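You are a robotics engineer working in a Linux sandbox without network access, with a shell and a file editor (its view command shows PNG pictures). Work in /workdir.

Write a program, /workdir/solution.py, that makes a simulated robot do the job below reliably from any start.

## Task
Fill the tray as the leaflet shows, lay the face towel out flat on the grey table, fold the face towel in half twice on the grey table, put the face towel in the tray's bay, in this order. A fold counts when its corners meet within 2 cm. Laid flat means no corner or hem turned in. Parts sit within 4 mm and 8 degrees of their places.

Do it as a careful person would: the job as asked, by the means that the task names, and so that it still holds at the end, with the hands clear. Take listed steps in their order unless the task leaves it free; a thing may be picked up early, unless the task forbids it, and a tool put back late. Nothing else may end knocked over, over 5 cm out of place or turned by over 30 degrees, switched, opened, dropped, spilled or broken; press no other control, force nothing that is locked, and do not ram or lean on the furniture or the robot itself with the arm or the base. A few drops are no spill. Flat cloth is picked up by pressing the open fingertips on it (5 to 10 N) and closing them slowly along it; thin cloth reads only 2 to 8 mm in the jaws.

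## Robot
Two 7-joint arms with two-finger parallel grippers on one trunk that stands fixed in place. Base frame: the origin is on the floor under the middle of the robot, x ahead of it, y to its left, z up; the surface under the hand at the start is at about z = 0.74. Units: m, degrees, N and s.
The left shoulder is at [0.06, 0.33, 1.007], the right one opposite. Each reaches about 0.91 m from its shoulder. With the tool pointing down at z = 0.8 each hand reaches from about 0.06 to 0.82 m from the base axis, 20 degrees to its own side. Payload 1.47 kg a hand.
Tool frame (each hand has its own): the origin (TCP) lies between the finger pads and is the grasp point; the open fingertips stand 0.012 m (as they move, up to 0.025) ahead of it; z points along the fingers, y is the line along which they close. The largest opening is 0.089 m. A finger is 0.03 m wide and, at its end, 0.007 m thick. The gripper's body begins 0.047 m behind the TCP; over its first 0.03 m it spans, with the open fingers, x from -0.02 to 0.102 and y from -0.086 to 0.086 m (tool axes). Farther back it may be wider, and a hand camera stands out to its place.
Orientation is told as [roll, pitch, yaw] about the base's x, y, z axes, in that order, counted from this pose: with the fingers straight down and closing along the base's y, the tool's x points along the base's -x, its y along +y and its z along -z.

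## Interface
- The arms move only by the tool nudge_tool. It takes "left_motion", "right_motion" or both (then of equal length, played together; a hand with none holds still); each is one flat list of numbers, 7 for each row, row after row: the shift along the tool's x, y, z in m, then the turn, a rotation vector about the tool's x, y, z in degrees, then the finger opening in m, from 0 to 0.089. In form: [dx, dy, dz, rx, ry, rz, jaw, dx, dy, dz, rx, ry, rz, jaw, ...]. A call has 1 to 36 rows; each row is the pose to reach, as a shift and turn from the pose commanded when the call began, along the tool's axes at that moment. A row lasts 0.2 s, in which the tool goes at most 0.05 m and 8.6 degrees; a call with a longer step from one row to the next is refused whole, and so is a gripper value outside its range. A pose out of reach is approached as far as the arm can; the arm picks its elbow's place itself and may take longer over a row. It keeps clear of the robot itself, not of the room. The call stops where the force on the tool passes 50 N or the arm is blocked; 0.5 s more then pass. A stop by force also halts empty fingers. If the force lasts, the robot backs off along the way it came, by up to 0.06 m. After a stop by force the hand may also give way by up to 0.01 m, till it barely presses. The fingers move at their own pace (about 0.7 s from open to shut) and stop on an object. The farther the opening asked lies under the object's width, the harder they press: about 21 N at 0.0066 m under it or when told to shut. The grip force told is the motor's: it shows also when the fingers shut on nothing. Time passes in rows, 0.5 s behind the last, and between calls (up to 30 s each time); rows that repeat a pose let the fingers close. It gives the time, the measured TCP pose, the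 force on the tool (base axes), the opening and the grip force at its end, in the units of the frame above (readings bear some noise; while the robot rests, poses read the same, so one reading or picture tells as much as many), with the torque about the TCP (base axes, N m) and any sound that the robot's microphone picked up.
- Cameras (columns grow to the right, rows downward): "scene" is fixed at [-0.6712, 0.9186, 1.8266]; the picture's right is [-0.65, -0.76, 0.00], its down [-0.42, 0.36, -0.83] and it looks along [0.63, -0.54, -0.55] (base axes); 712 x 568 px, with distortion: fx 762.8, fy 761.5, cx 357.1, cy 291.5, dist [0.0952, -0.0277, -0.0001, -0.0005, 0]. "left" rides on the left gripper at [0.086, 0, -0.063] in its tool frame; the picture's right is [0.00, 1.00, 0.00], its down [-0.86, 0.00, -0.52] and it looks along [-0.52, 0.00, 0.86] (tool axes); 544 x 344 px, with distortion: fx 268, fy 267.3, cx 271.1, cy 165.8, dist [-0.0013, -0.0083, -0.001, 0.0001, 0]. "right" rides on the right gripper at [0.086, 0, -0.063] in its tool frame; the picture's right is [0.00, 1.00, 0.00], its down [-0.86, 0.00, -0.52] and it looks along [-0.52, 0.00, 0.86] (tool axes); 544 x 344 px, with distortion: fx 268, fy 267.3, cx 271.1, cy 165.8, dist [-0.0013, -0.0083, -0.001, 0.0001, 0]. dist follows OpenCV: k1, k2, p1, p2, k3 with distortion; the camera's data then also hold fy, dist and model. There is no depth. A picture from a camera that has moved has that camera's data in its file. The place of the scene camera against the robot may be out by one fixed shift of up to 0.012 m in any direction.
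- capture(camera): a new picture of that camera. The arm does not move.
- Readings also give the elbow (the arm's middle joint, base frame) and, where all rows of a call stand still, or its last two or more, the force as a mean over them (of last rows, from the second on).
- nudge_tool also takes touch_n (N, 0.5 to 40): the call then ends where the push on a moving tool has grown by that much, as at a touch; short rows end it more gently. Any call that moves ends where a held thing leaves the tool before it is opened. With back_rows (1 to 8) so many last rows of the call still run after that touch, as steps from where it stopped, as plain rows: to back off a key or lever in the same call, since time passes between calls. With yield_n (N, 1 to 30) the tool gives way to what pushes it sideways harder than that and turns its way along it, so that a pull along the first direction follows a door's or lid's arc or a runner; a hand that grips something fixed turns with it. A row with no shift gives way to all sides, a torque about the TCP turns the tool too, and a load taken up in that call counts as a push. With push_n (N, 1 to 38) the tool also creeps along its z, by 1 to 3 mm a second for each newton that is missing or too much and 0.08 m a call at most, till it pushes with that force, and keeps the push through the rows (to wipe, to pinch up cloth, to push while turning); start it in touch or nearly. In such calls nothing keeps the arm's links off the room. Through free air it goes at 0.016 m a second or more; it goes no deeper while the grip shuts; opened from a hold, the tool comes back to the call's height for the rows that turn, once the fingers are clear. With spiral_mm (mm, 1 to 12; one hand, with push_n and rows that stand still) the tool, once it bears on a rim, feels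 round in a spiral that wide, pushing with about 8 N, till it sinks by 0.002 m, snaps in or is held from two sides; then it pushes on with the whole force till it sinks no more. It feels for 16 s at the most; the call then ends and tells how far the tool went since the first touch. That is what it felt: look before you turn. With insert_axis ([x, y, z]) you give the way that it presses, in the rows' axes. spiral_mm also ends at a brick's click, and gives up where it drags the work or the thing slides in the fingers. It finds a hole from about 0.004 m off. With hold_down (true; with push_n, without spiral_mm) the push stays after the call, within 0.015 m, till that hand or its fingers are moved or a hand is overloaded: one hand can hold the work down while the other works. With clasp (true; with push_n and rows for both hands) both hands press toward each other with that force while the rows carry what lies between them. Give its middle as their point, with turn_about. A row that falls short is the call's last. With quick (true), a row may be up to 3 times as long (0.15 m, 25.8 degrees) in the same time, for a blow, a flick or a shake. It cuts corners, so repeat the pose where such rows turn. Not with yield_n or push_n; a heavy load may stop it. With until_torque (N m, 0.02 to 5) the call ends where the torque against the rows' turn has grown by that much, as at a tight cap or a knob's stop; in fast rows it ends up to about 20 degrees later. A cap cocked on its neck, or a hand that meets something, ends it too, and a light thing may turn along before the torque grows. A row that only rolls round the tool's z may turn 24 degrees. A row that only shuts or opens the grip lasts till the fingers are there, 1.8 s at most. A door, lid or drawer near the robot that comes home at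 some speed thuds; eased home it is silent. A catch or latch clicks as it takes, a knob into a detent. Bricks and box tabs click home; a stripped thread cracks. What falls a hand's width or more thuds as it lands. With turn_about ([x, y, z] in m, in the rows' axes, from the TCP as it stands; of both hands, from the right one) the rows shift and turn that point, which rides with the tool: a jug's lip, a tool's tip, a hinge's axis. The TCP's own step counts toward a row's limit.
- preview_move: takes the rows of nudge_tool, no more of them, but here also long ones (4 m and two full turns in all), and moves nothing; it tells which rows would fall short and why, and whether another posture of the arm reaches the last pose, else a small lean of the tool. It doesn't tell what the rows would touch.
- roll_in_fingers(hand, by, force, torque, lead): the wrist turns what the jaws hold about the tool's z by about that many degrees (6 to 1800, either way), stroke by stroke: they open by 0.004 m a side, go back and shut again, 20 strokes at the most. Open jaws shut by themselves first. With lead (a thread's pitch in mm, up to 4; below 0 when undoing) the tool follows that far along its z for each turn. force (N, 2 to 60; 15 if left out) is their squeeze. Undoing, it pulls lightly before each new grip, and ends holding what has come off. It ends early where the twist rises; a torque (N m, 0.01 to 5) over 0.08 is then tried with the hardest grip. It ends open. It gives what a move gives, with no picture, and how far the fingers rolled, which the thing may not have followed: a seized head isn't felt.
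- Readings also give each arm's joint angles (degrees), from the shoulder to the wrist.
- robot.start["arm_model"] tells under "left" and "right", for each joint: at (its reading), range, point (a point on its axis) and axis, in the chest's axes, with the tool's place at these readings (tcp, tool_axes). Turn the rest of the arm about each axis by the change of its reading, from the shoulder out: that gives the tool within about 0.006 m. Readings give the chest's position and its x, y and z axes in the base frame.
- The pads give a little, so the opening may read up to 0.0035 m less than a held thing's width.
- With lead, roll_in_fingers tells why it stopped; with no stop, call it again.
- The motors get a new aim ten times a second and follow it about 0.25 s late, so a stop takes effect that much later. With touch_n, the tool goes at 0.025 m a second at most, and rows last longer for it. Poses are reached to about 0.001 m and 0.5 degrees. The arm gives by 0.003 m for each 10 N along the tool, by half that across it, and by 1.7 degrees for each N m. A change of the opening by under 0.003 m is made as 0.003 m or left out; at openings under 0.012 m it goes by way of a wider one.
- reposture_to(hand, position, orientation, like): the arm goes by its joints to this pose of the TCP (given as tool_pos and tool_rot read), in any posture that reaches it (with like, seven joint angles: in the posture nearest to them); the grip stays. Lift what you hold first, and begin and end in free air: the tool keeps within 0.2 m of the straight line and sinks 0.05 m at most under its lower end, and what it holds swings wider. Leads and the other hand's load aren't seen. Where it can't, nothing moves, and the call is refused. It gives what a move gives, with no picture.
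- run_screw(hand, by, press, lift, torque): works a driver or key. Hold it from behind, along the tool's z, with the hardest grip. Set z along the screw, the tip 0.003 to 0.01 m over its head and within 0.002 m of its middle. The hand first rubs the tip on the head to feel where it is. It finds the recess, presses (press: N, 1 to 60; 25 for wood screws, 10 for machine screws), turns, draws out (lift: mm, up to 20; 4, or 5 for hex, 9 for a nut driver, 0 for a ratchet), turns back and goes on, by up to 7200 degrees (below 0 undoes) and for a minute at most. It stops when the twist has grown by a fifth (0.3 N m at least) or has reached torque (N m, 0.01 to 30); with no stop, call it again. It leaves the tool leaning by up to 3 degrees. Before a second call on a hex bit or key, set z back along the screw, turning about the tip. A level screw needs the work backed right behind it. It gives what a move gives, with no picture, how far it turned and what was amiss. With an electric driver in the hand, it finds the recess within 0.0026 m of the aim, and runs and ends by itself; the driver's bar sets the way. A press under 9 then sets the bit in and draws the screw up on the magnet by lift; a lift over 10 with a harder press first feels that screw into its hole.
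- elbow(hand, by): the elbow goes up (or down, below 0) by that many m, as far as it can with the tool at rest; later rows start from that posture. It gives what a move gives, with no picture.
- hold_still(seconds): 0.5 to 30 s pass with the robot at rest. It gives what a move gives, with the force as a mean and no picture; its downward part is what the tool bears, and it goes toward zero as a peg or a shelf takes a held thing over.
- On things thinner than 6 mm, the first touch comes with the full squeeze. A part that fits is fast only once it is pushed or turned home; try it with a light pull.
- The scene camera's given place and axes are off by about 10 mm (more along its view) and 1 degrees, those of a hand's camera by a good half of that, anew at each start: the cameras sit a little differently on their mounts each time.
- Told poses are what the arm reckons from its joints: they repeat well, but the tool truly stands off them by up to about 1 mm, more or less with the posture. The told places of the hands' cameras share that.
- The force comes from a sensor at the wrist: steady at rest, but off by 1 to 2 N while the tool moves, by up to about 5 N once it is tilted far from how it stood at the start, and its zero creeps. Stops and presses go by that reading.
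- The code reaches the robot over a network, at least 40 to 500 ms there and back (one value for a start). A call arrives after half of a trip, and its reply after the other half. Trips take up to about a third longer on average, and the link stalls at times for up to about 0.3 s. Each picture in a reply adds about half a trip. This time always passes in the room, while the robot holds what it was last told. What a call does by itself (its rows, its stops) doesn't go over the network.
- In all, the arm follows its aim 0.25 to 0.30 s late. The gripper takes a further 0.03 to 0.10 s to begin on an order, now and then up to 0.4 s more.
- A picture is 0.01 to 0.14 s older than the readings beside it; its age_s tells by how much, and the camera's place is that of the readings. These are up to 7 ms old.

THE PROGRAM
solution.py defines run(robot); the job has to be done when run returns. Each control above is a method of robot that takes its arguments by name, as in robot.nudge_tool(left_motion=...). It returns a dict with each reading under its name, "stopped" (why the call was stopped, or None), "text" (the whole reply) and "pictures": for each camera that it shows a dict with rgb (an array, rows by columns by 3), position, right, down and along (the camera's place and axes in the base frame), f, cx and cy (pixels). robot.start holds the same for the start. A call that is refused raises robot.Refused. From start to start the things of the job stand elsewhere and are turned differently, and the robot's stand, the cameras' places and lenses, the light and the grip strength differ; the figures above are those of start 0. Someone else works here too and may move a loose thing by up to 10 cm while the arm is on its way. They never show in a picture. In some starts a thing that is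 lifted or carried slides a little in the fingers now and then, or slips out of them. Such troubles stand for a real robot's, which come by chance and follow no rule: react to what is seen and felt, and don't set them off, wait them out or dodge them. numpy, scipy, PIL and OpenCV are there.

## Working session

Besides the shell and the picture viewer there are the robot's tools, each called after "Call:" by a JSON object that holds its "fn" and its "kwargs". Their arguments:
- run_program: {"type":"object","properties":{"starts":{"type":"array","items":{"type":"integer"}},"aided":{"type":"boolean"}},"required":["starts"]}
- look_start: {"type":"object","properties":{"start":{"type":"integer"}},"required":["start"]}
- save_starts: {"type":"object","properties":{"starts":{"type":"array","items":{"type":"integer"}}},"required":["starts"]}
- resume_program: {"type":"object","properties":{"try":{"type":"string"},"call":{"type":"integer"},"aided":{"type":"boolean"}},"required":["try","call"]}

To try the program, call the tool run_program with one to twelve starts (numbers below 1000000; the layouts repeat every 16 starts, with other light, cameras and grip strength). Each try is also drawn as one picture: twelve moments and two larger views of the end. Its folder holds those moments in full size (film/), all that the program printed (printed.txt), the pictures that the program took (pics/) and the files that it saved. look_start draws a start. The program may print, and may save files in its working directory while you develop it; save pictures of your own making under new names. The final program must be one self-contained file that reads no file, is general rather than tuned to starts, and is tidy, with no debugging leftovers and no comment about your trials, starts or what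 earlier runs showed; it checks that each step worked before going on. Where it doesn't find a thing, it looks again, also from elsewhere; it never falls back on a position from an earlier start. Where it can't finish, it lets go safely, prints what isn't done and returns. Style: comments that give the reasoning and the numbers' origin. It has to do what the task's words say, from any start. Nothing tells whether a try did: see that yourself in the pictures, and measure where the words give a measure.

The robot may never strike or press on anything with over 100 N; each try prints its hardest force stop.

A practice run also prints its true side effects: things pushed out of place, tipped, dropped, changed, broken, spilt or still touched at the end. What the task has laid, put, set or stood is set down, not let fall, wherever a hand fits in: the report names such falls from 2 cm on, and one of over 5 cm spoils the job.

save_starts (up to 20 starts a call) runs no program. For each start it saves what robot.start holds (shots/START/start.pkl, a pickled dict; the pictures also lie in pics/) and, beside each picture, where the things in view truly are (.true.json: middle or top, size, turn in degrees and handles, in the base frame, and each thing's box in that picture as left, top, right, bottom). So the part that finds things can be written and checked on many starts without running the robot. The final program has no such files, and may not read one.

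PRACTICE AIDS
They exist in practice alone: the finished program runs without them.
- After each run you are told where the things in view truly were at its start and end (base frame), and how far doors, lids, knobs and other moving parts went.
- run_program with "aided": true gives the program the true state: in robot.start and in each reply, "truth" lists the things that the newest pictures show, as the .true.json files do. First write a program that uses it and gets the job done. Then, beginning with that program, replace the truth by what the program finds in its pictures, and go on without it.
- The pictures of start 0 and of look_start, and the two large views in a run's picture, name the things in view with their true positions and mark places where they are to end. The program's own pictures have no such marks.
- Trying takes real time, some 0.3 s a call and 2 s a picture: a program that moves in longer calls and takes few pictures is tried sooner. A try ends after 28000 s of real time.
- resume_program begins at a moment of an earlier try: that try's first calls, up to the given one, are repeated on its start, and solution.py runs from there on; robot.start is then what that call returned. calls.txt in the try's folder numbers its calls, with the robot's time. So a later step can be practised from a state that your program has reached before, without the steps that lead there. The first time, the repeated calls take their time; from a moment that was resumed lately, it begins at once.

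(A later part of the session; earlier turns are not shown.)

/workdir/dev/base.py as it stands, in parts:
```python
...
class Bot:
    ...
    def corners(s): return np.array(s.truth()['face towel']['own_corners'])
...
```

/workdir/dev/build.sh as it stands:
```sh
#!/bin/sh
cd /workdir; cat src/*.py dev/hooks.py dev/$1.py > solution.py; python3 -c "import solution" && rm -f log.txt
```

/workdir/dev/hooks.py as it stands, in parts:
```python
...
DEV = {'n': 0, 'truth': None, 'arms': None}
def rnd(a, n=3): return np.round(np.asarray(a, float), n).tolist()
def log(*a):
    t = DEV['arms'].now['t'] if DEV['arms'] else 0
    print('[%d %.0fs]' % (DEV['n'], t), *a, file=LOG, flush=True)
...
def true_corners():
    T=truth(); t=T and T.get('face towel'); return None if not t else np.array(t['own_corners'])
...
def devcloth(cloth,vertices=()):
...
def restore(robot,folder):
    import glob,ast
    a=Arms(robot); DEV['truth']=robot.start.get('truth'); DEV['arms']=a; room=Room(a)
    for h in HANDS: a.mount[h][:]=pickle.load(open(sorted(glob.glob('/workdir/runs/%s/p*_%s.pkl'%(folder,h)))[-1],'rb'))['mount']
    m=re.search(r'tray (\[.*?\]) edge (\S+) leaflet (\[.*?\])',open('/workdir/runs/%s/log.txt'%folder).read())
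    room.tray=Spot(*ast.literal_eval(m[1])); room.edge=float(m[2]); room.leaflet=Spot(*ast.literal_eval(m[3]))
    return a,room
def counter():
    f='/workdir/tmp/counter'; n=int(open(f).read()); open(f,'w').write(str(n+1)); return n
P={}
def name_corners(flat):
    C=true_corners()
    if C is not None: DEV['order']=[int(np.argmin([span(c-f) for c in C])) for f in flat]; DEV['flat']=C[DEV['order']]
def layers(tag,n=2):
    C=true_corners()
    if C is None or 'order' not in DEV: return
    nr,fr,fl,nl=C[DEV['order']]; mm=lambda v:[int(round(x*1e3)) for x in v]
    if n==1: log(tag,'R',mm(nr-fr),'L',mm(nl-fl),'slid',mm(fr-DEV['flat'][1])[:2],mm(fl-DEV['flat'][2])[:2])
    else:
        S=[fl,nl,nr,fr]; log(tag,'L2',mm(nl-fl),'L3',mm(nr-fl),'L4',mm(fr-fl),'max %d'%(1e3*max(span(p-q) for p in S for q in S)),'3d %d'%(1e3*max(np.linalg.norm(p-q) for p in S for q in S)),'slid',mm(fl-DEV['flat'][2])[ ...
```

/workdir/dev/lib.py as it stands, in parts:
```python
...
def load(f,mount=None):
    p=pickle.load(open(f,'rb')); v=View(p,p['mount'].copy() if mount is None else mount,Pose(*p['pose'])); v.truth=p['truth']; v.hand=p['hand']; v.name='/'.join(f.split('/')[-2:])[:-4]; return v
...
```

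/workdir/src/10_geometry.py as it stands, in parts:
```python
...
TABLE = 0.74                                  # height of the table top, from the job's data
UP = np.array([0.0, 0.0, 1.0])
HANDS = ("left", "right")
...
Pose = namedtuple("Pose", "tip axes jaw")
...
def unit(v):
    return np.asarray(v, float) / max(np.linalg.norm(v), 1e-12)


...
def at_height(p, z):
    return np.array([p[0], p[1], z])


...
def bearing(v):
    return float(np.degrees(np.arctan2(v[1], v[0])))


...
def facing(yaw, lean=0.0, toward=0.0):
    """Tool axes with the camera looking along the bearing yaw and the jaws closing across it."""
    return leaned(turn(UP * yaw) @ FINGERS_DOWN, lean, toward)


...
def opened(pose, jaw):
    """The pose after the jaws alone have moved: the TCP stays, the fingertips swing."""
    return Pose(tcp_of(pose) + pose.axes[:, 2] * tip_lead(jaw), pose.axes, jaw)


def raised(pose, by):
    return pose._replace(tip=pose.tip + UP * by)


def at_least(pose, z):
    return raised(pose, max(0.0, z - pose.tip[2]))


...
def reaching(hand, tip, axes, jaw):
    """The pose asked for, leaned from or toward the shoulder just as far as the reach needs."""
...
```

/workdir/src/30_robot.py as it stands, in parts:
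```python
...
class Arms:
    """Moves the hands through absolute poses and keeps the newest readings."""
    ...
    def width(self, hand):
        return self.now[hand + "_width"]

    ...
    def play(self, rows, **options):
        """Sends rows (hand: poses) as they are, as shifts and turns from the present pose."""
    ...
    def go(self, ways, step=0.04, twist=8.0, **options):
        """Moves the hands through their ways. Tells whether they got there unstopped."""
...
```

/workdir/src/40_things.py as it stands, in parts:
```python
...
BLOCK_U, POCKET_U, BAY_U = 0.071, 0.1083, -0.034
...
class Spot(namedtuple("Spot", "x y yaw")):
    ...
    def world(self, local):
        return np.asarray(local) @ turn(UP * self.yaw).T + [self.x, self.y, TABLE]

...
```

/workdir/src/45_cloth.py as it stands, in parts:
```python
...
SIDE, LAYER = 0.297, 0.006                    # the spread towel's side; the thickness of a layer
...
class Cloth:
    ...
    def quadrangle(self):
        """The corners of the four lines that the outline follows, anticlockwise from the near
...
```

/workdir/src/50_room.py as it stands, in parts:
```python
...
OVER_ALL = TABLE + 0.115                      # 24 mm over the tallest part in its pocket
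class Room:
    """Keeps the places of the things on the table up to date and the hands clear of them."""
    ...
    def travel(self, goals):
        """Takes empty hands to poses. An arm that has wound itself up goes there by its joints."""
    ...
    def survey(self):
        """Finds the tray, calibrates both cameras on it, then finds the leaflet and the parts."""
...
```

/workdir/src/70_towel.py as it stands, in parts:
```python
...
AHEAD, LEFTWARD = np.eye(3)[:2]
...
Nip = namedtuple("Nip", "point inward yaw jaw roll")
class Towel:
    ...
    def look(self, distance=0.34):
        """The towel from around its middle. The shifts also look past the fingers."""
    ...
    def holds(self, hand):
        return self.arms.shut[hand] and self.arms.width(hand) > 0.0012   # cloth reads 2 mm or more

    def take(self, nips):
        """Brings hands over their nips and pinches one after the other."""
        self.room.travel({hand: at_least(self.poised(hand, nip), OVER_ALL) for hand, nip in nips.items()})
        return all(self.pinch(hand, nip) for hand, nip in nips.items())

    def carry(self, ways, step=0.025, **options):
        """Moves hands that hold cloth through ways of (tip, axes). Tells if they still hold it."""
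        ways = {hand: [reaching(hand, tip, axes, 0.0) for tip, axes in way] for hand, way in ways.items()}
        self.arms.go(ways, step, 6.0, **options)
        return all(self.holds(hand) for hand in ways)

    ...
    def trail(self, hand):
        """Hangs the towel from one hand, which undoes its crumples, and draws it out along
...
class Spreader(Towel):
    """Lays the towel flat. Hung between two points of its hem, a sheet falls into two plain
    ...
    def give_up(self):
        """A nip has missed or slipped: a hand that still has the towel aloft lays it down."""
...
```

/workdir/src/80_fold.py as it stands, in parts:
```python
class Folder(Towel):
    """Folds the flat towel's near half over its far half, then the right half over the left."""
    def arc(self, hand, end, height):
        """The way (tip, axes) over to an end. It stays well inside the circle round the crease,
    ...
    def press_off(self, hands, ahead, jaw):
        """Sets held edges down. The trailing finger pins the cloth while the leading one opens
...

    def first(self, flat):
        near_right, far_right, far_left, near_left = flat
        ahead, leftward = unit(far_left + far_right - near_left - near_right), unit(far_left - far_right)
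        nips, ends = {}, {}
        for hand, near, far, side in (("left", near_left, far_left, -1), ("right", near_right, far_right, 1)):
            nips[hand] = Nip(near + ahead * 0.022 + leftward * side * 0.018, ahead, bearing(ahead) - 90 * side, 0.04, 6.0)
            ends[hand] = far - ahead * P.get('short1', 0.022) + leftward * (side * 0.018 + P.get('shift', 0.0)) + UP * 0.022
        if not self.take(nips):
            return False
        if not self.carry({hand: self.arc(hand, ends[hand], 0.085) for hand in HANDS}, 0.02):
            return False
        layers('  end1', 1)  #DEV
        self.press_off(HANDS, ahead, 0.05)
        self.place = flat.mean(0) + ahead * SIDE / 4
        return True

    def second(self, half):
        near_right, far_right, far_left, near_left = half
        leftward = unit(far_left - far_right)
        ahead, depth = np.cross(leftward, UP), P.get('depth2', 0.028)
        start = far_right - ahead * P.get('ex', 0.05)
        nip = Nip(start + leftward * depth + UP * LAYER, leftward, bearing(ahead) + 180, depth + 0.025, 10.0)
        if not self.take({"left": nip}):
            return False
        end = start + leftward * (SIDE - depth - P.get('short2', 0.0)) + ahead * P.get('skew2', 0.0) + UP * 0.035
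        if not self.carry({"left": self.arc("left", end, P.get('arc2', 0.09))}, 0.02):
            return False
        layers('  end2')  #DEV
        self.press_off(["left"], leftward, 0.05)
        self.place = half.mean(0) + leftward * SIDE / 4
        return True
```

```bash
cd /workdir && cat src/50_room.py src/60_fill.py dev/e11.py dev/f1.py dev/sum1.sh dev/looks.py
```

```text
# ---------------------------------------------------------------------------------------
# What stands where, and moving among it
# ---------------------------------------------------------------------------------------

OVER_ALL = TABLE + 0.115                      # 24 mm over the tallest part in its pocket


class Room:
    """Keeps the places of the things on the table up to date and the hands clear of them."""

    def __init__(self, arms):
        self.arms = arms
        self.tray = self.leaflet = self.edge = None
        self.feet = {}                        # standing part: the middle of its underside
        self.seated = set()                   # parts that are in their places

    def surface(self, point):
        """The point under this one at which a part would come to rest."""
        u, v, _ = self.tray.local(point)
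        if abs(u) > TRAY_HALF[0] or abs(v) > TRAY_HALF[1]:
            return at_height(point, TABLE)
        sunk = u < BLOCK_U or any(np.hypot(u - POCKET_U, v - p.pocket) < p.radius / 2 for p in PARTS)
        return at_height(point, TABLE + (TRAY_FLOOR if sunk else BLOCK_TOP))

    def gap(self, centres, radii, but=()):
        """The least distance of balls from the things on the table, but for those named."""
        gaps = [np.full(len(radii), 1.0)]
        if self.tray and self.tray not in but:
            local = self.tray.local(centres)
            out = np.c_[np.abs(local[:, :2]) - TRAY_HALF, local[:, 2] - WALL_TOP]
            hollow = (np.abs(local[:, :2] - [BAY_U, 0.0]) - BAY_HALF).max(1)
            gaps.append(np.hypot(np.linalg.norm(np.maximum(out, 0), axis=1), np.minimum(hollow, 0)))
        if self.leaflet:                      # taken as a solid wedge on its 0.193 deep base
            local = self.leaflet.local(centres)
            face = local @ unit([-LEAFLET[2], 0.0, LEAFLET[1]])
            out = np.c_[np.maximum(face, local[:, 0] - 0.193), np.abs(local[:, 1]) - LEAFLET[0],
                        local[:, 2] - LEAFLET[2]]
            gaps.append(np.linalg.norm(np.maximum(out, 0), axis=1) + np.minimum(out.max(1), 0))
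        for part, foot in self.feet.items():
            if part not in but:
                off = centres - foot
                for radius, height in ((part.radius, part.body), (part.top, part.height)):
                    out = np.c_[np.hypot(off[:, 0], off[:, 1]) - radius, off[:, 2] - height]
                    gaps.append(np.linalg.norm(np.maximum(out, 0), axis=1))
        return float((np.min(gaps, 0) - radii).min())

    def route(self, hand, goal, height=OVER_ALL):
        """Up, across and down to a goal; round the leaflet on the robot's side if need be."""
        up, over = (at_least(p, height) for p in (self.arms.pose(hand), goal))
        across = self.arms.rows({hand: [up, over]})[hand]
        halfway = min(across, key=lambda p: np.linalg.norm(2 * p.tip - up.tip - over.tip))
        routes = []
        for back in (0.0, 0.05, 0.1, 0.15, 0.2):
            way = [up, drawn_in(hand, halfway._replace(tip=halfway.tip - [back, 0, 0])), over]
            gap = min(self.gap(*hand_balls(p)) for p in self.arms.rows({hand: way})[hand])
            routes.append((min(gap, 0.02) - back / 100, way + [goal]))
            if gap >= 0.02:
                break
        return max(routes, key=lambda r: r[0])[1]

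    def travel(self, goals):
        """Takes empty hands to poses. An arm that has wound itself up goes there by its joints."""
        if self.arms.go({hand: self.route(hand, goal) for hand, goal in goals.items()}, 0.045):
            return
        for hand, goal in goals.items():
            if not self.arms.near(hand, goal) and not self.arms.go({hand: self.route(hand, goal)}):
                self.arms.unwind(hand, at_least(goal, OVER_ALL + 0.06))
                if not self.arms.go({hand: goal}):
                    raise Unfinished(f"the {hand} arm cannot get to {np.round(goal.tip, 2)}")

    def carry(self, hand, goal, load, radius):
        """Carries a part to above a goal, no higher than 22 mm over what lies on the way, so
        that it does not fall far if it slips. load: points of its axis, in the tool's axes."""
        def clear(pose):
            centres, radii = hand_balls(pose)
            centres = np.vstack([centres, pose.tip + load @ pose.axes.T])
            radii = np.r_[radii, np.full(len(load), radius)]
            return min(self.gap(centres, radii), np.min(centres[:, 2] - radii) - TABLE) > 0.022

        start = self.arms.pose(hand)
        halfway = self.route(hand, goal)[1]
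        halfway = halfway._replace(tip=at_height(halfway.tip, goal.tip[2]))
        low = [start] + [drawn_in(hand, p) for p in self.arms.rows({hand: [halfway, goal]}, 0.025)[hand]]
        lifts = [next((h for h in np.arange(0.01, 0.125, 0.01) if clear(raised(p, h))), 0.12) for p in low]
        return self.arms.go({hand: [raised(p, h) for p, h in
                                    zip(low, ndimage.maximum_filter1d(lifts, 3))]}, 0.03)

    def vantage(self, hand, target, distance, twist=0.0):
        """A looking pose, with the wrist turned by twist from the middle of its range."""
        target = at_height(target, TABLE)
        return looking(hand, target, distance, bearing(target - SHOULDER[hand]) + 180.0 + twist)

    def view(self, hand, target, distance, twist=0.0):
        self.travel({hand: self.vantage(hand, target, distance, twist)})
        return self.arms.look(hand)

    def parking(self, hand):
        """Out at its own side, high over the table."""
        return self.vantage(hand, [0.42, SHOULDER[hand][1] * (2.0 if hand == "left" else 1.5)], 0.40)

    def park(self, hand):
        self.travel({hand: self.parking(hand)})

    def depth(self, right, left):
        """The x up to which the table is free of the leaflet between two values of y."""
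        if self.leaflet is None:
            return self.edge + 0.37
        foot = self.leaflet.world(leaflet_face(np.linspace(-1, 1, 22), 0.0))
        return min(foot[(foot[:, 1] > right) & (foot[:, 1] < left), 0], default=self.edge + 0.6)

    def survey(self):
        """Finds the tray, calibrates both cameras on it, then finds the leaflet and the parts."""
        views = {hand: [] for hand in HANDS}
        # From 0.45 up, a picture covers 0.55 of the table's depth and 0.9 of its width.
        for x, y in ((0.68, 0.27), (0.44, 0.30), (0.55, 0.18), (0.55, 0.48)):
            self.travel({h: self.vantage(h, [x, y * np.sign(SHOULDER[h][1])], 0.45) for h in HANDS})
            for hand in HANDS:
                views[hand].append(self.arms.look(hand))
            self.tray = spot_tray(views["left"] + views["right"])
            if self.tray and len(views["left"]) > 1:
                break
        if self.tray is None:
            raise Unfinished("the tray was not found")
        wide = views["left"] + views["right"]
        for hand, rounds in (("left", ((0.30, -60), (0.28, 60), (0.22, 0))),
                             ("right", ((0.28, 75), (0.28, -75), (0.19, 0)))):
            self.park(OTHER[hand])
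            views[hand] += self.calibrate(hand, views[hand], rounds)
        self.leaflet = spot_leaflet(wide, self.tray)
        self.edge = spot_table_edge(wide, self.tray)
        self.spot_parts(views["right"])
        log('tray', rnd(self.tray), 'edge', self.edge, 'leaflet', self.leaflet and rnd(self.leaflet), {p.name: rnd(f) for p, f in self.feet.items()})  #DEV

    def calibrate(self, hand, earlier, rounds):
        """Turning the camera parts its sideways error from the tray's place, and changing its
        height parts its tilt from its shift. If the fit is poor, the tray was moved meanwhile."""
        for _ in range(3):
            views = [self.view(hand, self.tray.world([0.05, 0, 0]), distance, twist)
                     for distance, twist in rounds]
            self.arms.mount[hand][:] = 0.0
            self.tray = spot_tray(views[-2:]) or self.tray
            self.tray = fit_tray(self.tray, earlier + views, (25, 10, 6, 3, 3), True)[0]
            counts = [fit_tray(self.tray, [view], (3,))[1] for view in views]
            log('calibrated', hand, rnd(self.arms.mount[hand] * [1e3, 1e3, 1e3, 1, 1, 1], 1), rnd(self.tray, 4), counts)  #DEV
            if min(counts) > 90:              # of 280 edge points, a picture shows about 200
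                return views
            earlier = []
        raise Unfinished(f"the {hand} camera could not be calibrated on the tray")

    def on_leaflet(self, view, point):
        if self.leaflet is None:
            return False
        corners = self.leaflet.world(leaflet_face(np.array([-1, 1, 1, -1]), np.array([0, 0, 1, 1])))
        rim = np.vstack([np.linspace(corners[k - 1], corners[k], 8) for k in range(4)])
        return cv2.pointPolygonTest(np.float32(view.project(rim)),
                                    tuple(np.float32(view.project(point))), False) > 0

    def spot_parts(self, views, bases=(TABLE,)):
        """Brings the places of the loose standing parts up to date. A top counts where the
        part was before, or where some view shows the part's colour under it."""
        for part in [p for p in PARTS if p not in self.seated]:
            known, found = self.feet.get(part), []
            for view in views:
                middle = view.on_plane(view.centre, TABLE)[:2]
                wide = 1.1 * (view.place[2] - TABLE)
                for base in bases:
                    for foot in spot_tops(view, part, middle - wide, middle + wide, base):
                        foot, share = fit_top(view, part, self.surface(foot))
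                        colour = max(body_colour(other, part, foot) for other in views)
                        same = known is not None and span(foot - known) < 0.004
                        if share > 0.7 and (same or colour > 0.25) and self.may_lie(view, foot):
                            found.append((same + colour - np.linalg.norm(view.place - foot), foot))
            if found:
                self.feet[part] = max(found, key=lambda f: f[0])[1]

    def may_lie(self, view, point):
        """Whether a part seen there is real: not print on the leaflet, not on another table."""
        return (np.all(point[:2] > WORK_AREA[0]) and np.all(point[:2] < WORK_AREA[1])
                and not self.on_leaflet(view, point))

    def search(self, part, last=None):
        """Looks for a part round a place, then over all the table on the tray's side. A
        standing part is noted; of a fallen bottle, the middle and the cap's bearing are given."""
        last = self.feet.pop(part, last)
        places = [] if last is None else [(last, 0.3, 0), (last + [0.08, -0.05, 0], 0.33, 50)]
        places += [(self.tray.world([u, v, 0]), 0.4, twist) for u, v, twist in (
            (0.25, -0.2, 0), (-0.05, -0.25, 40), (0.1, -0.38, -40), (0.3, -0.05, 0), (0.0, 0.15, 0))]
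        views = []
        for place, distance, twist in places:
            views = views[-2:] + [self.view("right", place, distance, twist)]
            self.spot_parts(views, (TABLE, TABLE + BLOCK_TOP))
            lying = part in BOTTLES and part not in self.feet and spot_lying(views[-1], part, TABLE)
            if lying and self.may_lie(views[-1], lying[0]):
                # Seen aslant, a standing bottle looks the same, so look from straight above.
                views.append(self.view("right", lying[0], 0.22))
                self.spot_parts(views[-2:], (TABLE, TABLE + BLOCK_TOP))
                lying = spot_lying(views[-1], part, self.surface(lying[0])[2])
                if lying and part not in self.feet:
                    return lying[0], cap_bearing(views, part, *lying)
            if part in self.feet:
                return None
        raise Unfinished(f"the {part.name} was not found")

    def track_tray(self, view):
        """Refits the tray in a close view. Tells whether it still stands about where it did."""
        tray, count = fit_tray(self.tray, [view], (6, 3))
        log('track', count, rnd((np.array(tray) - self.tray) * [1e3, 1e3, 1], 2))  #DEV
        if count < 60:                        # less than two pockets' worth of edge points
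            return False
        self.move_tray(tray)
        return True

    def refind_tray(self, hand):
        for distance, twist in ((0.38, 0), (0.42, 50), (0.42, -50)):
            view = self.view(hand, self.tray.world([0.03, 0, 0]), distance, twist)
            rough = spot_tray([view])
            if rough:
                tray, count = fit_tray(rough, [view], (15, 6, 3))
                if count > 60:
                    return self.move_tray(tray)
        raise Unfinished("the tray was lost from sight")

    def move_tray(self, tray):
        for part in self.seated:
            self.feet[part] = tray.world(self.tray.local(self.feet[part]))
        self.tray = tray


# ---------------------------------------------------------------------------------------
# Filling the tray. The parts stand on the right, so the right hand does it.
# ---------------------------------------------------------------------------------------

class Filler:
    HAND = "right"
    LOOSE = 0.016                             # the jaws pass a part with 8 mm to each side
    ROOMY = 0.015                             # more room round the hand than this gains nothing

    def __init__(self, room):
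        self.room, self.arms = room, room.arms

    def seat(self, part):
        """Where a part's foot belongs, and how deep that lies under the rim round it."""
        if part is SOAP:
            return self.room.feet[DISH] + UP * DISH_FLOOR, DISH.height - DISH_FLOOR
        return self.room.tray.world([POCKET_U, part.pocket, TRAY_FLOOR]), BLOCK_TOP - TRAY_FLOOR

    def ease(self, hold, but=()):
        """Scores a hold that is come to from above, in metres of room; -1 is out of reach."""
        if not (twist_ok(self.HAND, hold) and in_reach(self.HAND, hold)
                and in_reach(self.HAND, raised(hold, 0.11))):
            return -1.0
        loose = opened(hold, hold.jaw + self.LOOSE)
        gap = min(self.room.gap(*hand_balls(raised(loose, h)), but) for h in (0, 0.02, 0.05, 0.1))
        return min(gap, self.ROOMY) - 2e-5 * abs(wrist_twist(self.HAND, hold) - 180)

    def best_hold(self, part, foot, tilt):
        """The score and pose of the best hold on a part that stands at foot, with the fingers
        tilted about their closing line. Parts are round, so the yaw is free."""
        in_place = foot[2] > TABLE and self.room.tray.local(foot)[0] > BLOCK_U
        but = (part, DISH, self.room.tray) if in_place else (part,)
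        yaws = bearing(foot - SHOULDER[self.HAND]) + np.arange(50, 311, 10)
        holds = [Pose(foot + UP * part.grip, facing(y, tilt, y), 2 * part.radius) for y in yaws]
        return best_of((self.ease(hold, but), hold) for hold in holds)

    def best_spare(self, part, tilt, under, twists):
        """The score and pose for setting a part down on free table beside the tray. under is
        the point, in the tool's axes, that is to meet the table."""
        options = []
        for spot in self.room.tray.world(plan_grid((-0.04, -0.32), (0.2, -0.19), 0.06, 0.0)).reshape(-1, 3):
            free = self.room.gap(spot[None] + UP * 0.02, np.array([0.05]))
            for yaw in bearing(spot - SHOULDER[self.HAND]) + np.array(twists):
                axes = facing(yaw, tilt, yaw)
                hold = Pose(spot - axes @ under, axes, 2 * part.radius)
                options.append((min(self.ease(hold), free), hold))
        return best_of(options)

    def plan(self, part):
        """The least tilt at which the hand has reach and room at both ends of the move."""
        best = (-0.5, None)
        for tilt in (0, -8, 8, -16, 16, -24, 24, -32, 32, -40, -48):
            if best[0] < self.ROOMY - 2e-4 * abs(tilt):
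                ends = [self.best_hold(part, foot, tilt)[0] for foot in (self.room.feet[part], self.seat(part)[0])]
                best = best_of([best, (min(ends) - 2e-4 * abs(tilt), tilt)])
        log('plan', part.name, rnd(best[0], 4), best[1])  #DEV
        if best[1] is None:
            raise Unfinished(f"the {part.name} or its place is out of reach")
        return best[1]

    def take(self, hold, top):
        """Comes down on a part whose top is at that height and grips it. Tells if that worked."""
        hand, loose = self.HAND, opened(hold, hold.jaw + self.LOOSE)
        self.arms.go({hand: at_least(loose, top + 0.015)})
        if self.arms.go({hand: loose}, step=0.005, touch_n=5.0) and self.arms.grip(hand, hold.jaw):
            return True
        log('grip failed', self.arms.width(hand))  #DEV
        self.arms.release(hand, loose.jaw)
        return False

    def let_go(self, hold):
        self.arms.release(self.HAND, hold.jaw + 0.012)
        self.arms.go({self.HAND: at_least(self.arms.pose(self.HAND), OVER_ALL)}, step=0.025)

    def set_down(self, part, goal, load):
        """Carries the held part to a pose over bare table and lowers it till it touches."""
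        hand = self.HAND
        self.room.carry(hand, goal, load, part.radius)
        if self.arms.holds(hand, goal.jaw):
            here = self.arms.pose(hand)
            down = here._replace(tip=at_height(here.tip, goal.tip[2] - 0.006))
            self.arms.go({hand: down}, step=0.003, touch_n=3.0)
        self.let_go(goal)

    def pick(self, part):
        """One attempt to take a standing part. Gives the tilt of the hold, or None."""
        hand, room = self.HAND, self.room
        tilt, planned = self.plan(part), dict(room.feet)
        hold = self.best_hold(part, planned[part], tilt)[1]
        room.travel({hand: at_least(opened(hold, hold.jaw + self.LOOSE), OVER_ALL)})
        view = self.arms.look(hand)
        room.spot_parts([view])
        foot, share = fit_top(view, part, room.feet[part])
        devpart(self.arms, 'seen', part, foot, share, 'yaw', round(yaw_and_swing(hold.axes)[0]))  #DEV
        if share < 0.6:
            del room.feet[part]
        elif all(span(room.feet[p] - planned.get(p, UP)) < 0.008 for p in room.feet):   # none moved
            if self.take(hold._replace(tip=foot + UP * part.grip), foot[2] + part.height):
                del room.feet[part]
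                return tilt
        return None

    def stand_up(self, part, middle, cap):
        """Takes a fallen bottle aslant from its cap's end and turns it upright about the jaws'
        closing line. The 90 degrees are shared out so that the camera clears the table both
        times. Where the arm cannot come from that end, it only lays the bottle more handily."""
        rest = self.room.surface(middle)
        foot = middle - heading(cap) * part.body / 2
        ways = [(0, -55, 35, (100, 140, 180, 220, 260)), (180, 30, -60, (150, 180, 210))]
        ways += [(flip, tilt, tilt, twists) for tilt in (0, -25, 20)
                 for flip, twists in ((0, (180,)), (180, (50, 310)))]
        options = []
        for flip, tilt, then, twists in ways:
            corner = 0.002 + 0.015 * abs(np.sin(np.radians(tilt)))   # of the 30 mm wide finger
            hold = Pose(rest + UP * corner, facing(cap + flip, tilt, cap + flip), 2 * part.radius)
            under = ((foot if then != tilt else rest) - hold.tip) @ hold.axes
            score, goal = self.best_spare(part, then, under, twists)
            options.append((min(score, self.ease(hold)) - 0.008 * (then == tilt), hold, goal))
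        score, hold, goal = best_of(options)
        log('stand up', rnd(score, 4), rnd(hold.tip), rnd(hold.axes[:, 2], 2), rnd(goal.tip), rnd(goal.axes[:, 2], 2))  #DEV
        if score < -0.5:
            raise Unfinished(f"the {part.name} has fallen out of reach")
        self.room.travel({self.HAND: at_least(opened(hold, hold.jaw + self.LOOSE), OVER_ALL)})
        if self.take(hold, middle[2] + part.radius + 0.01):
            axis = foot + np.outer([part.radius / 2, part.height - part.radius / 2], heading(cap))
            self.set_down(part, goal, (axis - hold.tip) @ hold.axes)

    def insert(self, hold, depth):
        """Lowers the held part into its place. Tells whether it went past the rim."""
        hand = self.HAND

        def lower():
            here = self.arms.pose(hand)
            self.arms.go({hand: here._replace(tip=at_height(here.tip, hold.tip[2] - 0.003))},
                         step=0.002, touch_n=4.0)
            log('touch', rnd((self.arms.pose(hand).tip - hold.tip) * 1e3, 1))  #DEV
            return self.arms.pose(hand).tip[2] - hold.tip[2] < 0.45 * depth

        self.arms.go({hand: raised(hold, depth + 0.008)}, step=0.025)
        if lower() or lower():                # brushing the rim also ends the first descent
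            return True
        here = self.arms.pose(hand)
        self.arms.play({hand: [here] * 4}, push_n=6.0, spiral_mm=4.0,
                       insert_axis=[float(v) for v in -here.axes[2]])
        log('spiral', rnd((self.arms.pose(hand).tip - hold.tip) * 1e3, 1))  #DEV
        return self.arms.pose(hand).tip[2] - hold.tip[2] < 0.45 * depth

    def place(self, part, tilt):
        """One attempt to set the held part in. Whatever happens, the hand ends empty."""
        hand, room = self.HAND, self.room
        hold = self.best_hold(part, self.seat(part)[0], tilt)[1]
        up = hold.axes[2]                     # the part's axis, in the tool's axes
        load = np.outer(np.array([part.radius, part.height]) - part.grip, up)
        there = room.carry(hand, raised(hold, 0.04), load, part.radius)
        if not self.arms.holds(hand, hold.jaw):
            log('LOST', part.name, (truth() or {}).get(TN[part.name]))  #DEV
            return self.let_go(hold)
        view = self.arms.look(hand)
        steady = there and room.track_tray(view)
        if steady and part is SOAP:
            room.feet[DISH] = fit_top(view, DISH, room.feet[DISH])[0]
        devpart(self.arms, 'in hand', part, self.arms.pose(hand).tip - UP * part.grip, 0, 'yaw', round(yaw_and_swing(hold.axes)[0]))  #DEV
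        seat, depth = self.seat(part)
        hold = hold._replace(tip=seat + UP * part.grip)
        if steady and self.insert(hold, depth):
            self.let_go(hold)
            foot, share = fit_top(self.arms.look(hand), part, seat)
            devpart(self.arms, 'placed', part, foot, share, 'vs seat', rnd((foot - seat) * 1e3, 1))  #DEV
            if self.is_seated(part, foot, share):
                room.feet[part] = seat
                room.seated.add(part)
        else:
            # It has slid in the fingers, or the tray has been moved: start afresh.
            log('PUT BACK', part.name, there, steady)  #DEV
            self.set_down(part, self.best_spare(part, tilt, -up * part.grip, (90, 135, 180, 225, 270))[1], load)
            room.refind_tray(hand)

    def is_seated(self, part, foot, share):
        """A part on the rim would show 8 mm too high, which reads as 4 mm or more aside."""
        return share > 0.6 and span(foot - self.seat(part)[0]) < 0.0035

    def fill(self, part):
        room, last = self.room, None
        for _ in range(14):                   # a fall costs up to three rounds
            lying = None if part in room.feet else room.search(part, last)
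            if lying:
                self.stand_up(part, *lying)
            elif part in room.feet and self.is_seated(part, room.feet[part], 1.0):
                room.seated.add(part)
            elif (tilt := self.pick(part)) is not None:
                self.place(part, tilt)
            if part in room.seated:
                return
            last = at_height(self.arms.pose(self.HAND).tip, TABLE)
        raise Unfinished(f"the {part.name} could not be set into its place")

    def run(self):
        for part in PARTS:
            self.fill(part)

def run(robot):
    a=Arms(robot); DEV['truth']=robot.start.get('truth'); room=Room(a)
    try:
        room.survey(); Filler(room).run()
    except Unfinished as e: print('UNFINISHED',e); log('UNFINISHED',e)
def run(robot):
    a=Arms(robot); DEV['truth']=robot.start.get('truth'); room=Room(a)
    try:
        room.survey(); log('flat',rnd(Spreader(room).run()))
    except Unfinished as e: print('UNFINISHED',e); log('UNFINISHED',e)
for d in runs/$1_start*; do echo "$d $(grep -o 'LOOK [0-9]* share [0-9.]*\|^.*] trail\|stretched [0-9.]*\|GIVE UP\|UNFINISHED.*\|] flat\|LOW ELBOW\|REFUSED' $d/log.txt | sed 's/LOOK [0-9]* share //; s/.*] trail/T/; s/stretched /S/' | uniq | tr '\n' ' ') $(tail -1 $d/log.txt | cut -d']' -f1)"; done
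import sys,glob,cv2,re
sys.path.insert(0,'/workdir/dev')
from mont import mont
fs=[f for a in sys.argv[3:] for f in sorted(glob.glob('runs/'+a+'/look*.png') if '/' not in a else glob.glob('runs/'+a+'.png'))]
mont([cv2.imread(f) for f in fs],'tmp/m.png',int(sys.argv[1]),float(sys.argv[2]))
```

```bash
cd /workdir && ls runs | tail -8; tail -3 runs/018_start15/calls.txt; cat runs/018_start15/log.txt | cut -c1-220; python3 - <<'E'
import pickle,glob
p=pickle.load(open(sorted(glob.glob('runs/018_start15/p*_left.pkl'))[-1],'rb'))
print(p['truth']['face towel'])
E
```

```text
017_start2
017_start6
017_start7
017_start9
018_start15
019_start15
020_start15
021_start15
101 211.9 s capture
102 213.1 s nudge_tool
103 213.2 s capture
[0 144s] {'shift': 0}
[10 160s]   pinch left touch 0.0030 end 0.0028 w 0.0036 corner3 [-1.0, 9.0, 3.0]
[13 165s]   pinch right touch 0.0028 end 0.0028 w 0.0036 corner2 [-0.0, -12.0, 12.0]
[14 170s]   end1 R [-18, 3, 27] L [-19, -7, 24] slid [0, 0] [0, 0]
[15 172s]   pressed left [0.6811, 0.3734, 0.7483] 0.0031
[16 174s]   pressed right [0.6771, 0.1088, 0.7484] 0.0036
[18 178s] True
[24 186s] LOOK 1 share 0.52 ('open', 0.51, 'sides', [0.014, 0.298, 0.01, 0.29])
[24 186s] FOLD1 R [7, 6, 5] L [-1, -2, 14] slid [-6, 0] [-5, 0]
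[24 186s] [[0.546, 0.088, 0.743], [0.697, 0.095, 0.743], [0.698, 0.397, 0.743], [0.549, 0.399, 0.743]] 0.0038573635637479207
[28 198s]   pinch left touch 0.0056 end 0.0060 w 0.0068 corner1 [36.0, -11.0, 13.0]
[29 203s]   end2 L2 [-1, -3, 14] L3 [-7, -5, 50] L4 [-13, -28, 47] max 30 3d 56 slid [-4, -2]
[30 204s]   pressed left [0.6464, 0.3646, 0.7651] 0.006
[32 208s] True
[38 213s] LOOK 2 share 0.29 ('open', 0.28, 'sides', [0.01, 0.022, 0.029, 0.032])
[38 213s] FOLD2 L2 [2, -1, 10] L3 [-8, 29, 3] L4 [1, 8, 21] max 31 3d 32 slid [-5, 4]
{'name': 'face towel', 'centre': [0.625, 0.332, 0.752], 'corners': [[0.557, 0.409, 0.762], [0.55, 0.261, 0.744], [0.697, 0.257, 0.758], [0.686, 0.423, 0.746]], 'top_z': 0.781, 'own_corners': [[0.694, 0.394, 0.743], [0.695, 0.402, 0.764], [0.686, 0.423, 0.746], [0.696, 0.393, 0.753]], 'lies_open': 0.28}
```

```bash
cd /workdir && cat > dev/g2.py <<'E'
def run(robot):
    a,room=restore(robot,'017_start15'); n=counter()
    F=Spreader(room); F.place=np.array([.62,.33,TABLE]); c=F.look(.26); q=c.quadrangle()[0]; log(rnd(q))
    nr,fr,fl,nl=q; mid=q.mean(0)
    jaw,push,where=[(.03,5,.035),(.05,5,.045),(.04,2,.04),(.07,5,.055)][n]; log(jaw,push,where)
    d=unit(fl-mid); p=fl-d*(where+.012)
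    pose=Pose(at_height(p,TABLE+.05),facing(bearing(d)+90),jaw)
    room.travel({'left':at_least(pose,OVER_ALL)}); a.go({'left':pose}); a.go({'left':raised(pose,-.05)},step=.005,touch_n=2.0)
    here=a.pose('left'); log('touch',here.tip[2]-TABLE)
    a.play({'left':[opened(here,j) for j in np.r_[np.linspace(jaw,.004,7)[1:],0,0]]},push_n=push); a.shut['left']=True; log('w',a.width('left'))
    a.go({'left':raised(a.pose('left'),.1)},step=.015); a.look('left'); log('z',rnd(true_corners()[:,2]-TABLE),a.width('left'))
    if F.holds('left'):
        F.trail('left'); log('flat',rnd(F.run()))
E
sh dev/build.sh g2; echo 0 > tmp/counter
```

```text
(no output)
```

Call:
{"fn": "resume_program", "kwargs": {"try": "018_start15", "call": 103, "aided": true}}

```text
start 15: the program ran to its end; ended at 347 s after 55 calls; force stops 0; side effects: none; picture: runs/022_start15/film.png
truly, at the start (base frame, m): small soap dish middle [0.478, -0.232, 0.751], turned -169.0 degrees; bath foam bottle middle [0.737, -0.329, 0.782], turned 107.0 degrees; lip balm stick middle [0.7, -0.274, 0.771], turned -161.0 degrees; body oil bottle middle [0.734, -0.127, 0.776], turned 38.0 degrees; foot soak jar middle [0.697, -0.428, 0.766], turned -167.0 degrees; round guest soap middle [0.54, -0.308, 0.751], turned -91.0 degrees; face towel middle [0.601, 0.304, 0.758], its own corners [[0.56, 0.377, 0.743], [0.485, 0.288, 0.743], [0.735, 0.198, 0.743], [0.623, 0.429, 0.744]], 42% lying open; grey table top [0.72, 0.159, 0.74], turned 90.0 degrees; tray's bay top [0.511, -0.066, 0.746], turned 90.0 degrees; guest tray middle [0.545, -0.066, 0.751], turned -90.0 degrees; ball roller middle [0.52, -1.005, 0.758], turned -90.0 degrees
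truly, at the end (base frame, m): small soap dish middle [0.478, -0.232, 0.751], turned -169.0 degrees; bath foam bottle middle [0.737, -0.329, 0.782], turned 107.0 degrees; lip balm stick middle [0.7, -0.274, 0.771], turned -161.0 degrees; body oil bottle middle [0.734, -0.127, 0.776], turned 38.0 degrees; foot soak jar middle [0.697, -0.428, 0.766], turned -167.0 degrees; round guest soap middle [0.54, -0.308, 0.751], turned -91.0 degrees; face towel middle [0.564, 0.341, 0.743], its own corners [[0.44, 0.176, 0.75], [0.399, 0.464, 0.743], [0.687, 0.507, 0.745], [0.729, 0.213, 0.743]], 100% lying open; grey table top [0.72, 0.159, 0.74], turned 90.0 degrees; tray's bay top [0.511, -0.066, 0.746], turned 90.0 degrees; leaflet middle [0.914, 0.1, 0.873], turned -100.0 degrees; guest tray middle [0.545, -0.066, 0.751], turned -90.0 degrees
```

Call:
{"fn": "resume_program", "kwargs": {"try": "018_start15", "call": 103, "aided": true}}

```text
start 15: the program ran to its end; ended at 449 s after 100 calls; force stops 0; side effects: none; picture: runs/023_start15/film.png
truly, at the start (base frame, m): small soap dish middle [0.478, -0.232, 0.751], turned -169.0 degrees; bath foam bottle middle [0.737, -0.329, 0.782], turned 107.0 degrees; lip balm stick middle [0.7, -0.274, 0.771], turned -161.0 degrees; body oil bottle middle [0.734, -0.127, 0.776], turned 38.0 degrees; foot soak jar middle [0.697, -0.428, 0.766], turned -167.0 degrees; round guest soap middle [0.54, -0.308, 0.751], turned -91.0 degrees; face towel middle [0.601, 0.304, 0.758], its own corners [[0.56, 0.377, 0.743], [0.485, 0.288, 0.743], [0.735, 0.198, 0.743], [0.623, 0.429, 0.744]], 42% lying open; grey table top [0.72, 0.159, 0.74], turned 90.0 degrees; tray's bay top [0.511, -0.066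, 0.746], turned 90.0 degrees; guest tray middle [0.545, -0.066, 0.751], turned -90.0 degrees; ball roller middle [0.52, -1.005, 0.758], turned -90.0 degrees
truly, at the end (base frame, m): small soap dish middle [0.478, -0.232, 0.751], turned -169.0 degrees; bath foam bottle middle [0.737, -0.329, 0.782], turned 107.0 degrees; lip balm stick middle [0.7, -0.274, 0.771], turned -161.0 degrees; body oil bottle middle [0.734, -0.127, 0.776], turned 38.0 degrees; foot soak jar middle [0.697, -0.428, 0.766], turned -167.0 degrees; round guest soap middle [0.54, -0.308, 0.751], turned -91.0 degrees; face towel middle [0.556, 0.268, 0.743], its own corners [[0.414, 0.112, 0.747], [0.401, 0.402, 0.743], [0.695, 0.426, 0.744], [0.711, 0.128, 0.743]], 100% lying open; grey table top [0.72, 0.159, 0.74], turned 90.0 degrees; tray's bay top [0.511, -0.066, 0.746], turned 90.0 degrees; guest tray middle [0.545, -0.066, 0.751], turned -90.0 degrees; leaflet middle [0.914, 0.1, 0.873], turned -100.0 degrees
```

```bash
cd /workdir && for r in 022 023; do head -12 runs/${r}_start15/log.txt | cut -c1-170; sh dev/sum1.sh $r; done
```

```text
[6 218s] [[0.55, 0.254, 0.743], [0.704, 0.253, 0.743], [0.697, 0.426, 0.743], [0.548, 0.414, 0.743]]
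[6 218s] 0.03 5 0.035
[9 224s] touch 0.0156739703123725
[10 237s] w 0.0065
[12 239s] z [0.003, 0.104, 0.091, 0.013] 0.0047
[22 259s] LOOK 1 share 0.56 ('open', 0.56, 'sides', [0.132, 0.263, 0.266, 0.111])
[22 259s] pair -0.01 {'left': ([0.46, 0.35, 0.759], 83), 'right': ([0.561, 0.129, 0.751], 217)}
[22 259s] trail 0.35 [0.531, 0.429, 0.758] -169
[26 269s]   pinch left touch 0.0034 end 0.0027 w 0.0039 corner3 [13.0, 3.0, 1.0]
[36 288s] LOOK 2 share 0.61 ('open', 0.62, 'sides', [0.137, 0.263, 0.152, 0.202])
[36 288s] pair 0.68 {'left': ([0.538, 0.432, 0.76], -176), 'right': ([0.616, 0.217, 0.746], 209)}
[40 306s]   pinch left touch 0.0042 end 0.0054 w 0.0060 corner1 [-15.0, -6.0, -4.0]
runs/022_start15 0.56 T 0.61 S0.276 1.00 ] flat  [55 347s
[6 218s] [[0.549, 0.254, 0.743], [0.704, 0.253, 0.743], [0.697, 0.426, 0.743], [0.548, 0.414, 0.743]]
[6 218s] 0.05 5 0.045
[9 225s] touch 0.015602445498749562
[10 228s] w 0.0088
[12 230s] z [0.003, 0.1, 0.084, 0.083] 0.0081
[28 256s] LOOK 1 share 0.49 ('open', 0.5, 'sides', [0.033, 0.292, 0.02, 0.286])
[28 256s] pair 0.91 {'left': ([0.67, 0.302, 0.745], -67), 'right': ([0.557, 0.082, 0.756], 201)}
[28 256s] trail 1.18 [0.67, 0.302, 0.745] -247
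[32 270s]   pinch left touch 0.0038 end 0.0048 w 0.0036 corner0 [1.0, -0.0, 3.0]
[42 290s] LOOK 2 share 0.65 ('open', 0.67, 'sides', [0.185, 0.176, 0.25, 0.246])
[42 290s] pair 0.98 {'left': ([0.511, 0.494, 0.746], -172), 'right': ([0.475, 0.207, 0.756], 115)}
[46 305s]   pinch left touch 0.0037 end 0.0032 w 0.0036 corner2 [-1.0, -0.0, 2.0]
runs/023_start15 0.49 T 0.65 S0.37 0.75 S0.272 1.00 S0.276 1.00 ] flat  [100 449s
```

```bash
cd /workdir && python3 - <<'E'
import re
s=open('src/80_fold.py').read()
i=s.index('    def first(self, flat):')
s=s[:i]+'''    def first(self, flat):
        near_right, far_right, far_left, near_left = flat
        ahead, leftward = unit(far_left + far_right - near_left - near_right), unit(far_left - far_right)
        nips, ends = {}, {}
        for hand, near, far, side in (("left", near_left, far_left, -1), ("right", near_right, far_right, 1)):
            nips[hand] = Nip(near + ahead * 0.022 + leftward * side * 0.018, ahead, bearing(ahead) - 90 * side, 0.04, 6.0)
            ends[hand] = (far - ahead * (P.get('short1', 0.029) - side * P.get('rot', 0.007))
                          + leftward * (side * 0.018 + P.get('shift', 0.007)) + UP * 0.022)
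        if not self.take(nips):
            return False
        if not self.carry({hand: self.arc(hand, ends[hand], 0.085) for hand in HANDS}, 0.02):
            return False
        layers('  end1', 1)  #DEV
        self.press_off(HANDS, ahead, 0.05)
        self.place = flat.mean(0) + ahead * SIDE / 4
        return True

    def second(self, half):
        near_right, far_right, far_left, near_left = half
        leftward = unit(far_left - far_right)
        ahead, depth = np.cross(leftward, UP), P.get('depth2', 0.028)
        start = far_right - ahead * P.get('ex', 0.05)
        nip = Nip(start + leftward * depth + UP * LAYER, leftward, bearing(ahead) + 180, depth + 0.025, 10.0)
        if not self.take({"left": nip}):
            return False
        end = start + leftward * (SIDE - depth - P.get('short2', 0.008)) + ahead * P.get('skew2', -0.004) + UP * 0.035
        if not self.carry({"left": self.arc("left", end, P.get('arc2', 0.09))}, 0.02):
            return False
        layers('  end2')  #DEV
        self.press_off(["left"], leftward, 0.05)
        self.place = half.mean(0) + leftward * SIDE / 4
        return True

    def stow(self, quarter):
        near_right, far_right, far_left, near_left = quarter
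        ahead = unit(far_right - near_right)
        leftward, depth = np.cross(UP, ahead), P.get('depth3', 0.036)
        start = far_left - ahead * P.get('ex3', 0.06)
        nip = Nip(start - leftward * depth + UP * 3 * LAYER, -leftward, bearing(ahead) + 180, depth + 0.03, 12.0)
        if not self.take({"left": nip}):
            return False
        here, tray = self.arms.pose("left"), self.room.tray
        axes = facing(tray.yaw + 180)
        u = BAY_U + 0.075 - P.get('ex3', 0.06)
        way = [(here.tip + UP * 0.06 - leftward * 0.02, here.axes), (here.tip + UP * 0.15 - leftward * 0.09, axes),
               (at_height(here.tip, TABLE + 0.19) - leftward * 0.12, axes), (tray.world([u, -0.065, 0.19]), axes)]
        if not self.carry({"left": way}, 0.02):
            return False
        layers('  hang')  #DEV
        way = [(tray.world([u, v, z]), axes) for v, z in ((-0.065, 0.135), (-0.035, 0.10), (0.015, 0.065), (0.045, 0.045))]
        if not self.carry({"left": way}, 0.012):
            return False
        layers('  end3')  #DEV
        self.press_off(["left"], LEFTWARD, 0.05)
        self.place = tray.world([BAY_U, 0, 0])
        return True

    def peel(self, corners):
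        middle = corners.mean(0)
        way = unit(corners[2] - middle)
        pose = Pose(at_height(corners[2] - way * 0.047, TABLE + 0.05), facing(bearing(way) + 90), 0.03)
        pose = reaching("left", *pose)
        self.room.travel({"left": at_least(pose, OVER_ALL)})
        self.arms.go({"left": pose})
        self.arms.go({"left": raised(pose, -0.05)}, step=0.005, touch_n=2.0)
        here = self.arms.pose("left")
        self.arms.play({"left": [opened(here, j) for j in np.r_[np.linspace(0.03, 0.004, 7)[1:], 0, 0]]}, push_n=5.0)
        self.arms.shut["left"] = True
        log('  peel', self.arms.width("left"))  #DEV
        self.trail("left")
'''
open('src/80_fold.py','w').write(s)
E
cat >> dev/hooks.py <<'E'
REC=[]
def rec(**k):
    C=true_corners(); k.update(start=START,n=DEV['n'],P=dict(P),true=None if C is None or 'order' not in DEV else C[DEV['order']],order=DEV.get('order')); REC.append(k); pickle.dump(REC,open('rec.pkl','wb'))
E
cat > dev/g3.py <<'E'
def run(robot):
    a=Arms(robot); DEV['truth']=robot.start.get('truth'); room=Room(a); room.survey(); S=Spreader(room); F=Folder(room)
    for cycle in range(2):
      try:
        flat=S.run(); name_corners(flat); rec(stage=0,quad=flat); log('CYCLE',cycle,DEV['order'],rnd(flat))
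        if not F.first(flat): log('FAIL1'); S.give_up(); continue
        c=F.look(.26); devcloth(c); layers('FOLD1',1); half,stray=c.quadrangle(); rec(stage=1,quad=half,stray=stray)
        if not F.second(half): log('FAIL2'); S.give_up(); continue
        c=F.look(.22); devcloth(c); layers('FOLD2'); q,stray=c.quadrangle(); rec(stage=2,quad=q,stray=stray)
        if not F.stow(q): log('FAIL3'); S.give_up(); continue
        c=F.look(.22); devcloth(c); layers('STOW'); q,stray=c.quadrangle(); rec(stage=3,quad=q,stray=stray)
        if cycle<1: F.peel(q); S.place=F.place
      except Unfinished as e: log('UNFINISHED',e); break
E
sh dev/build.sh g3
```

```text
(no output)
```

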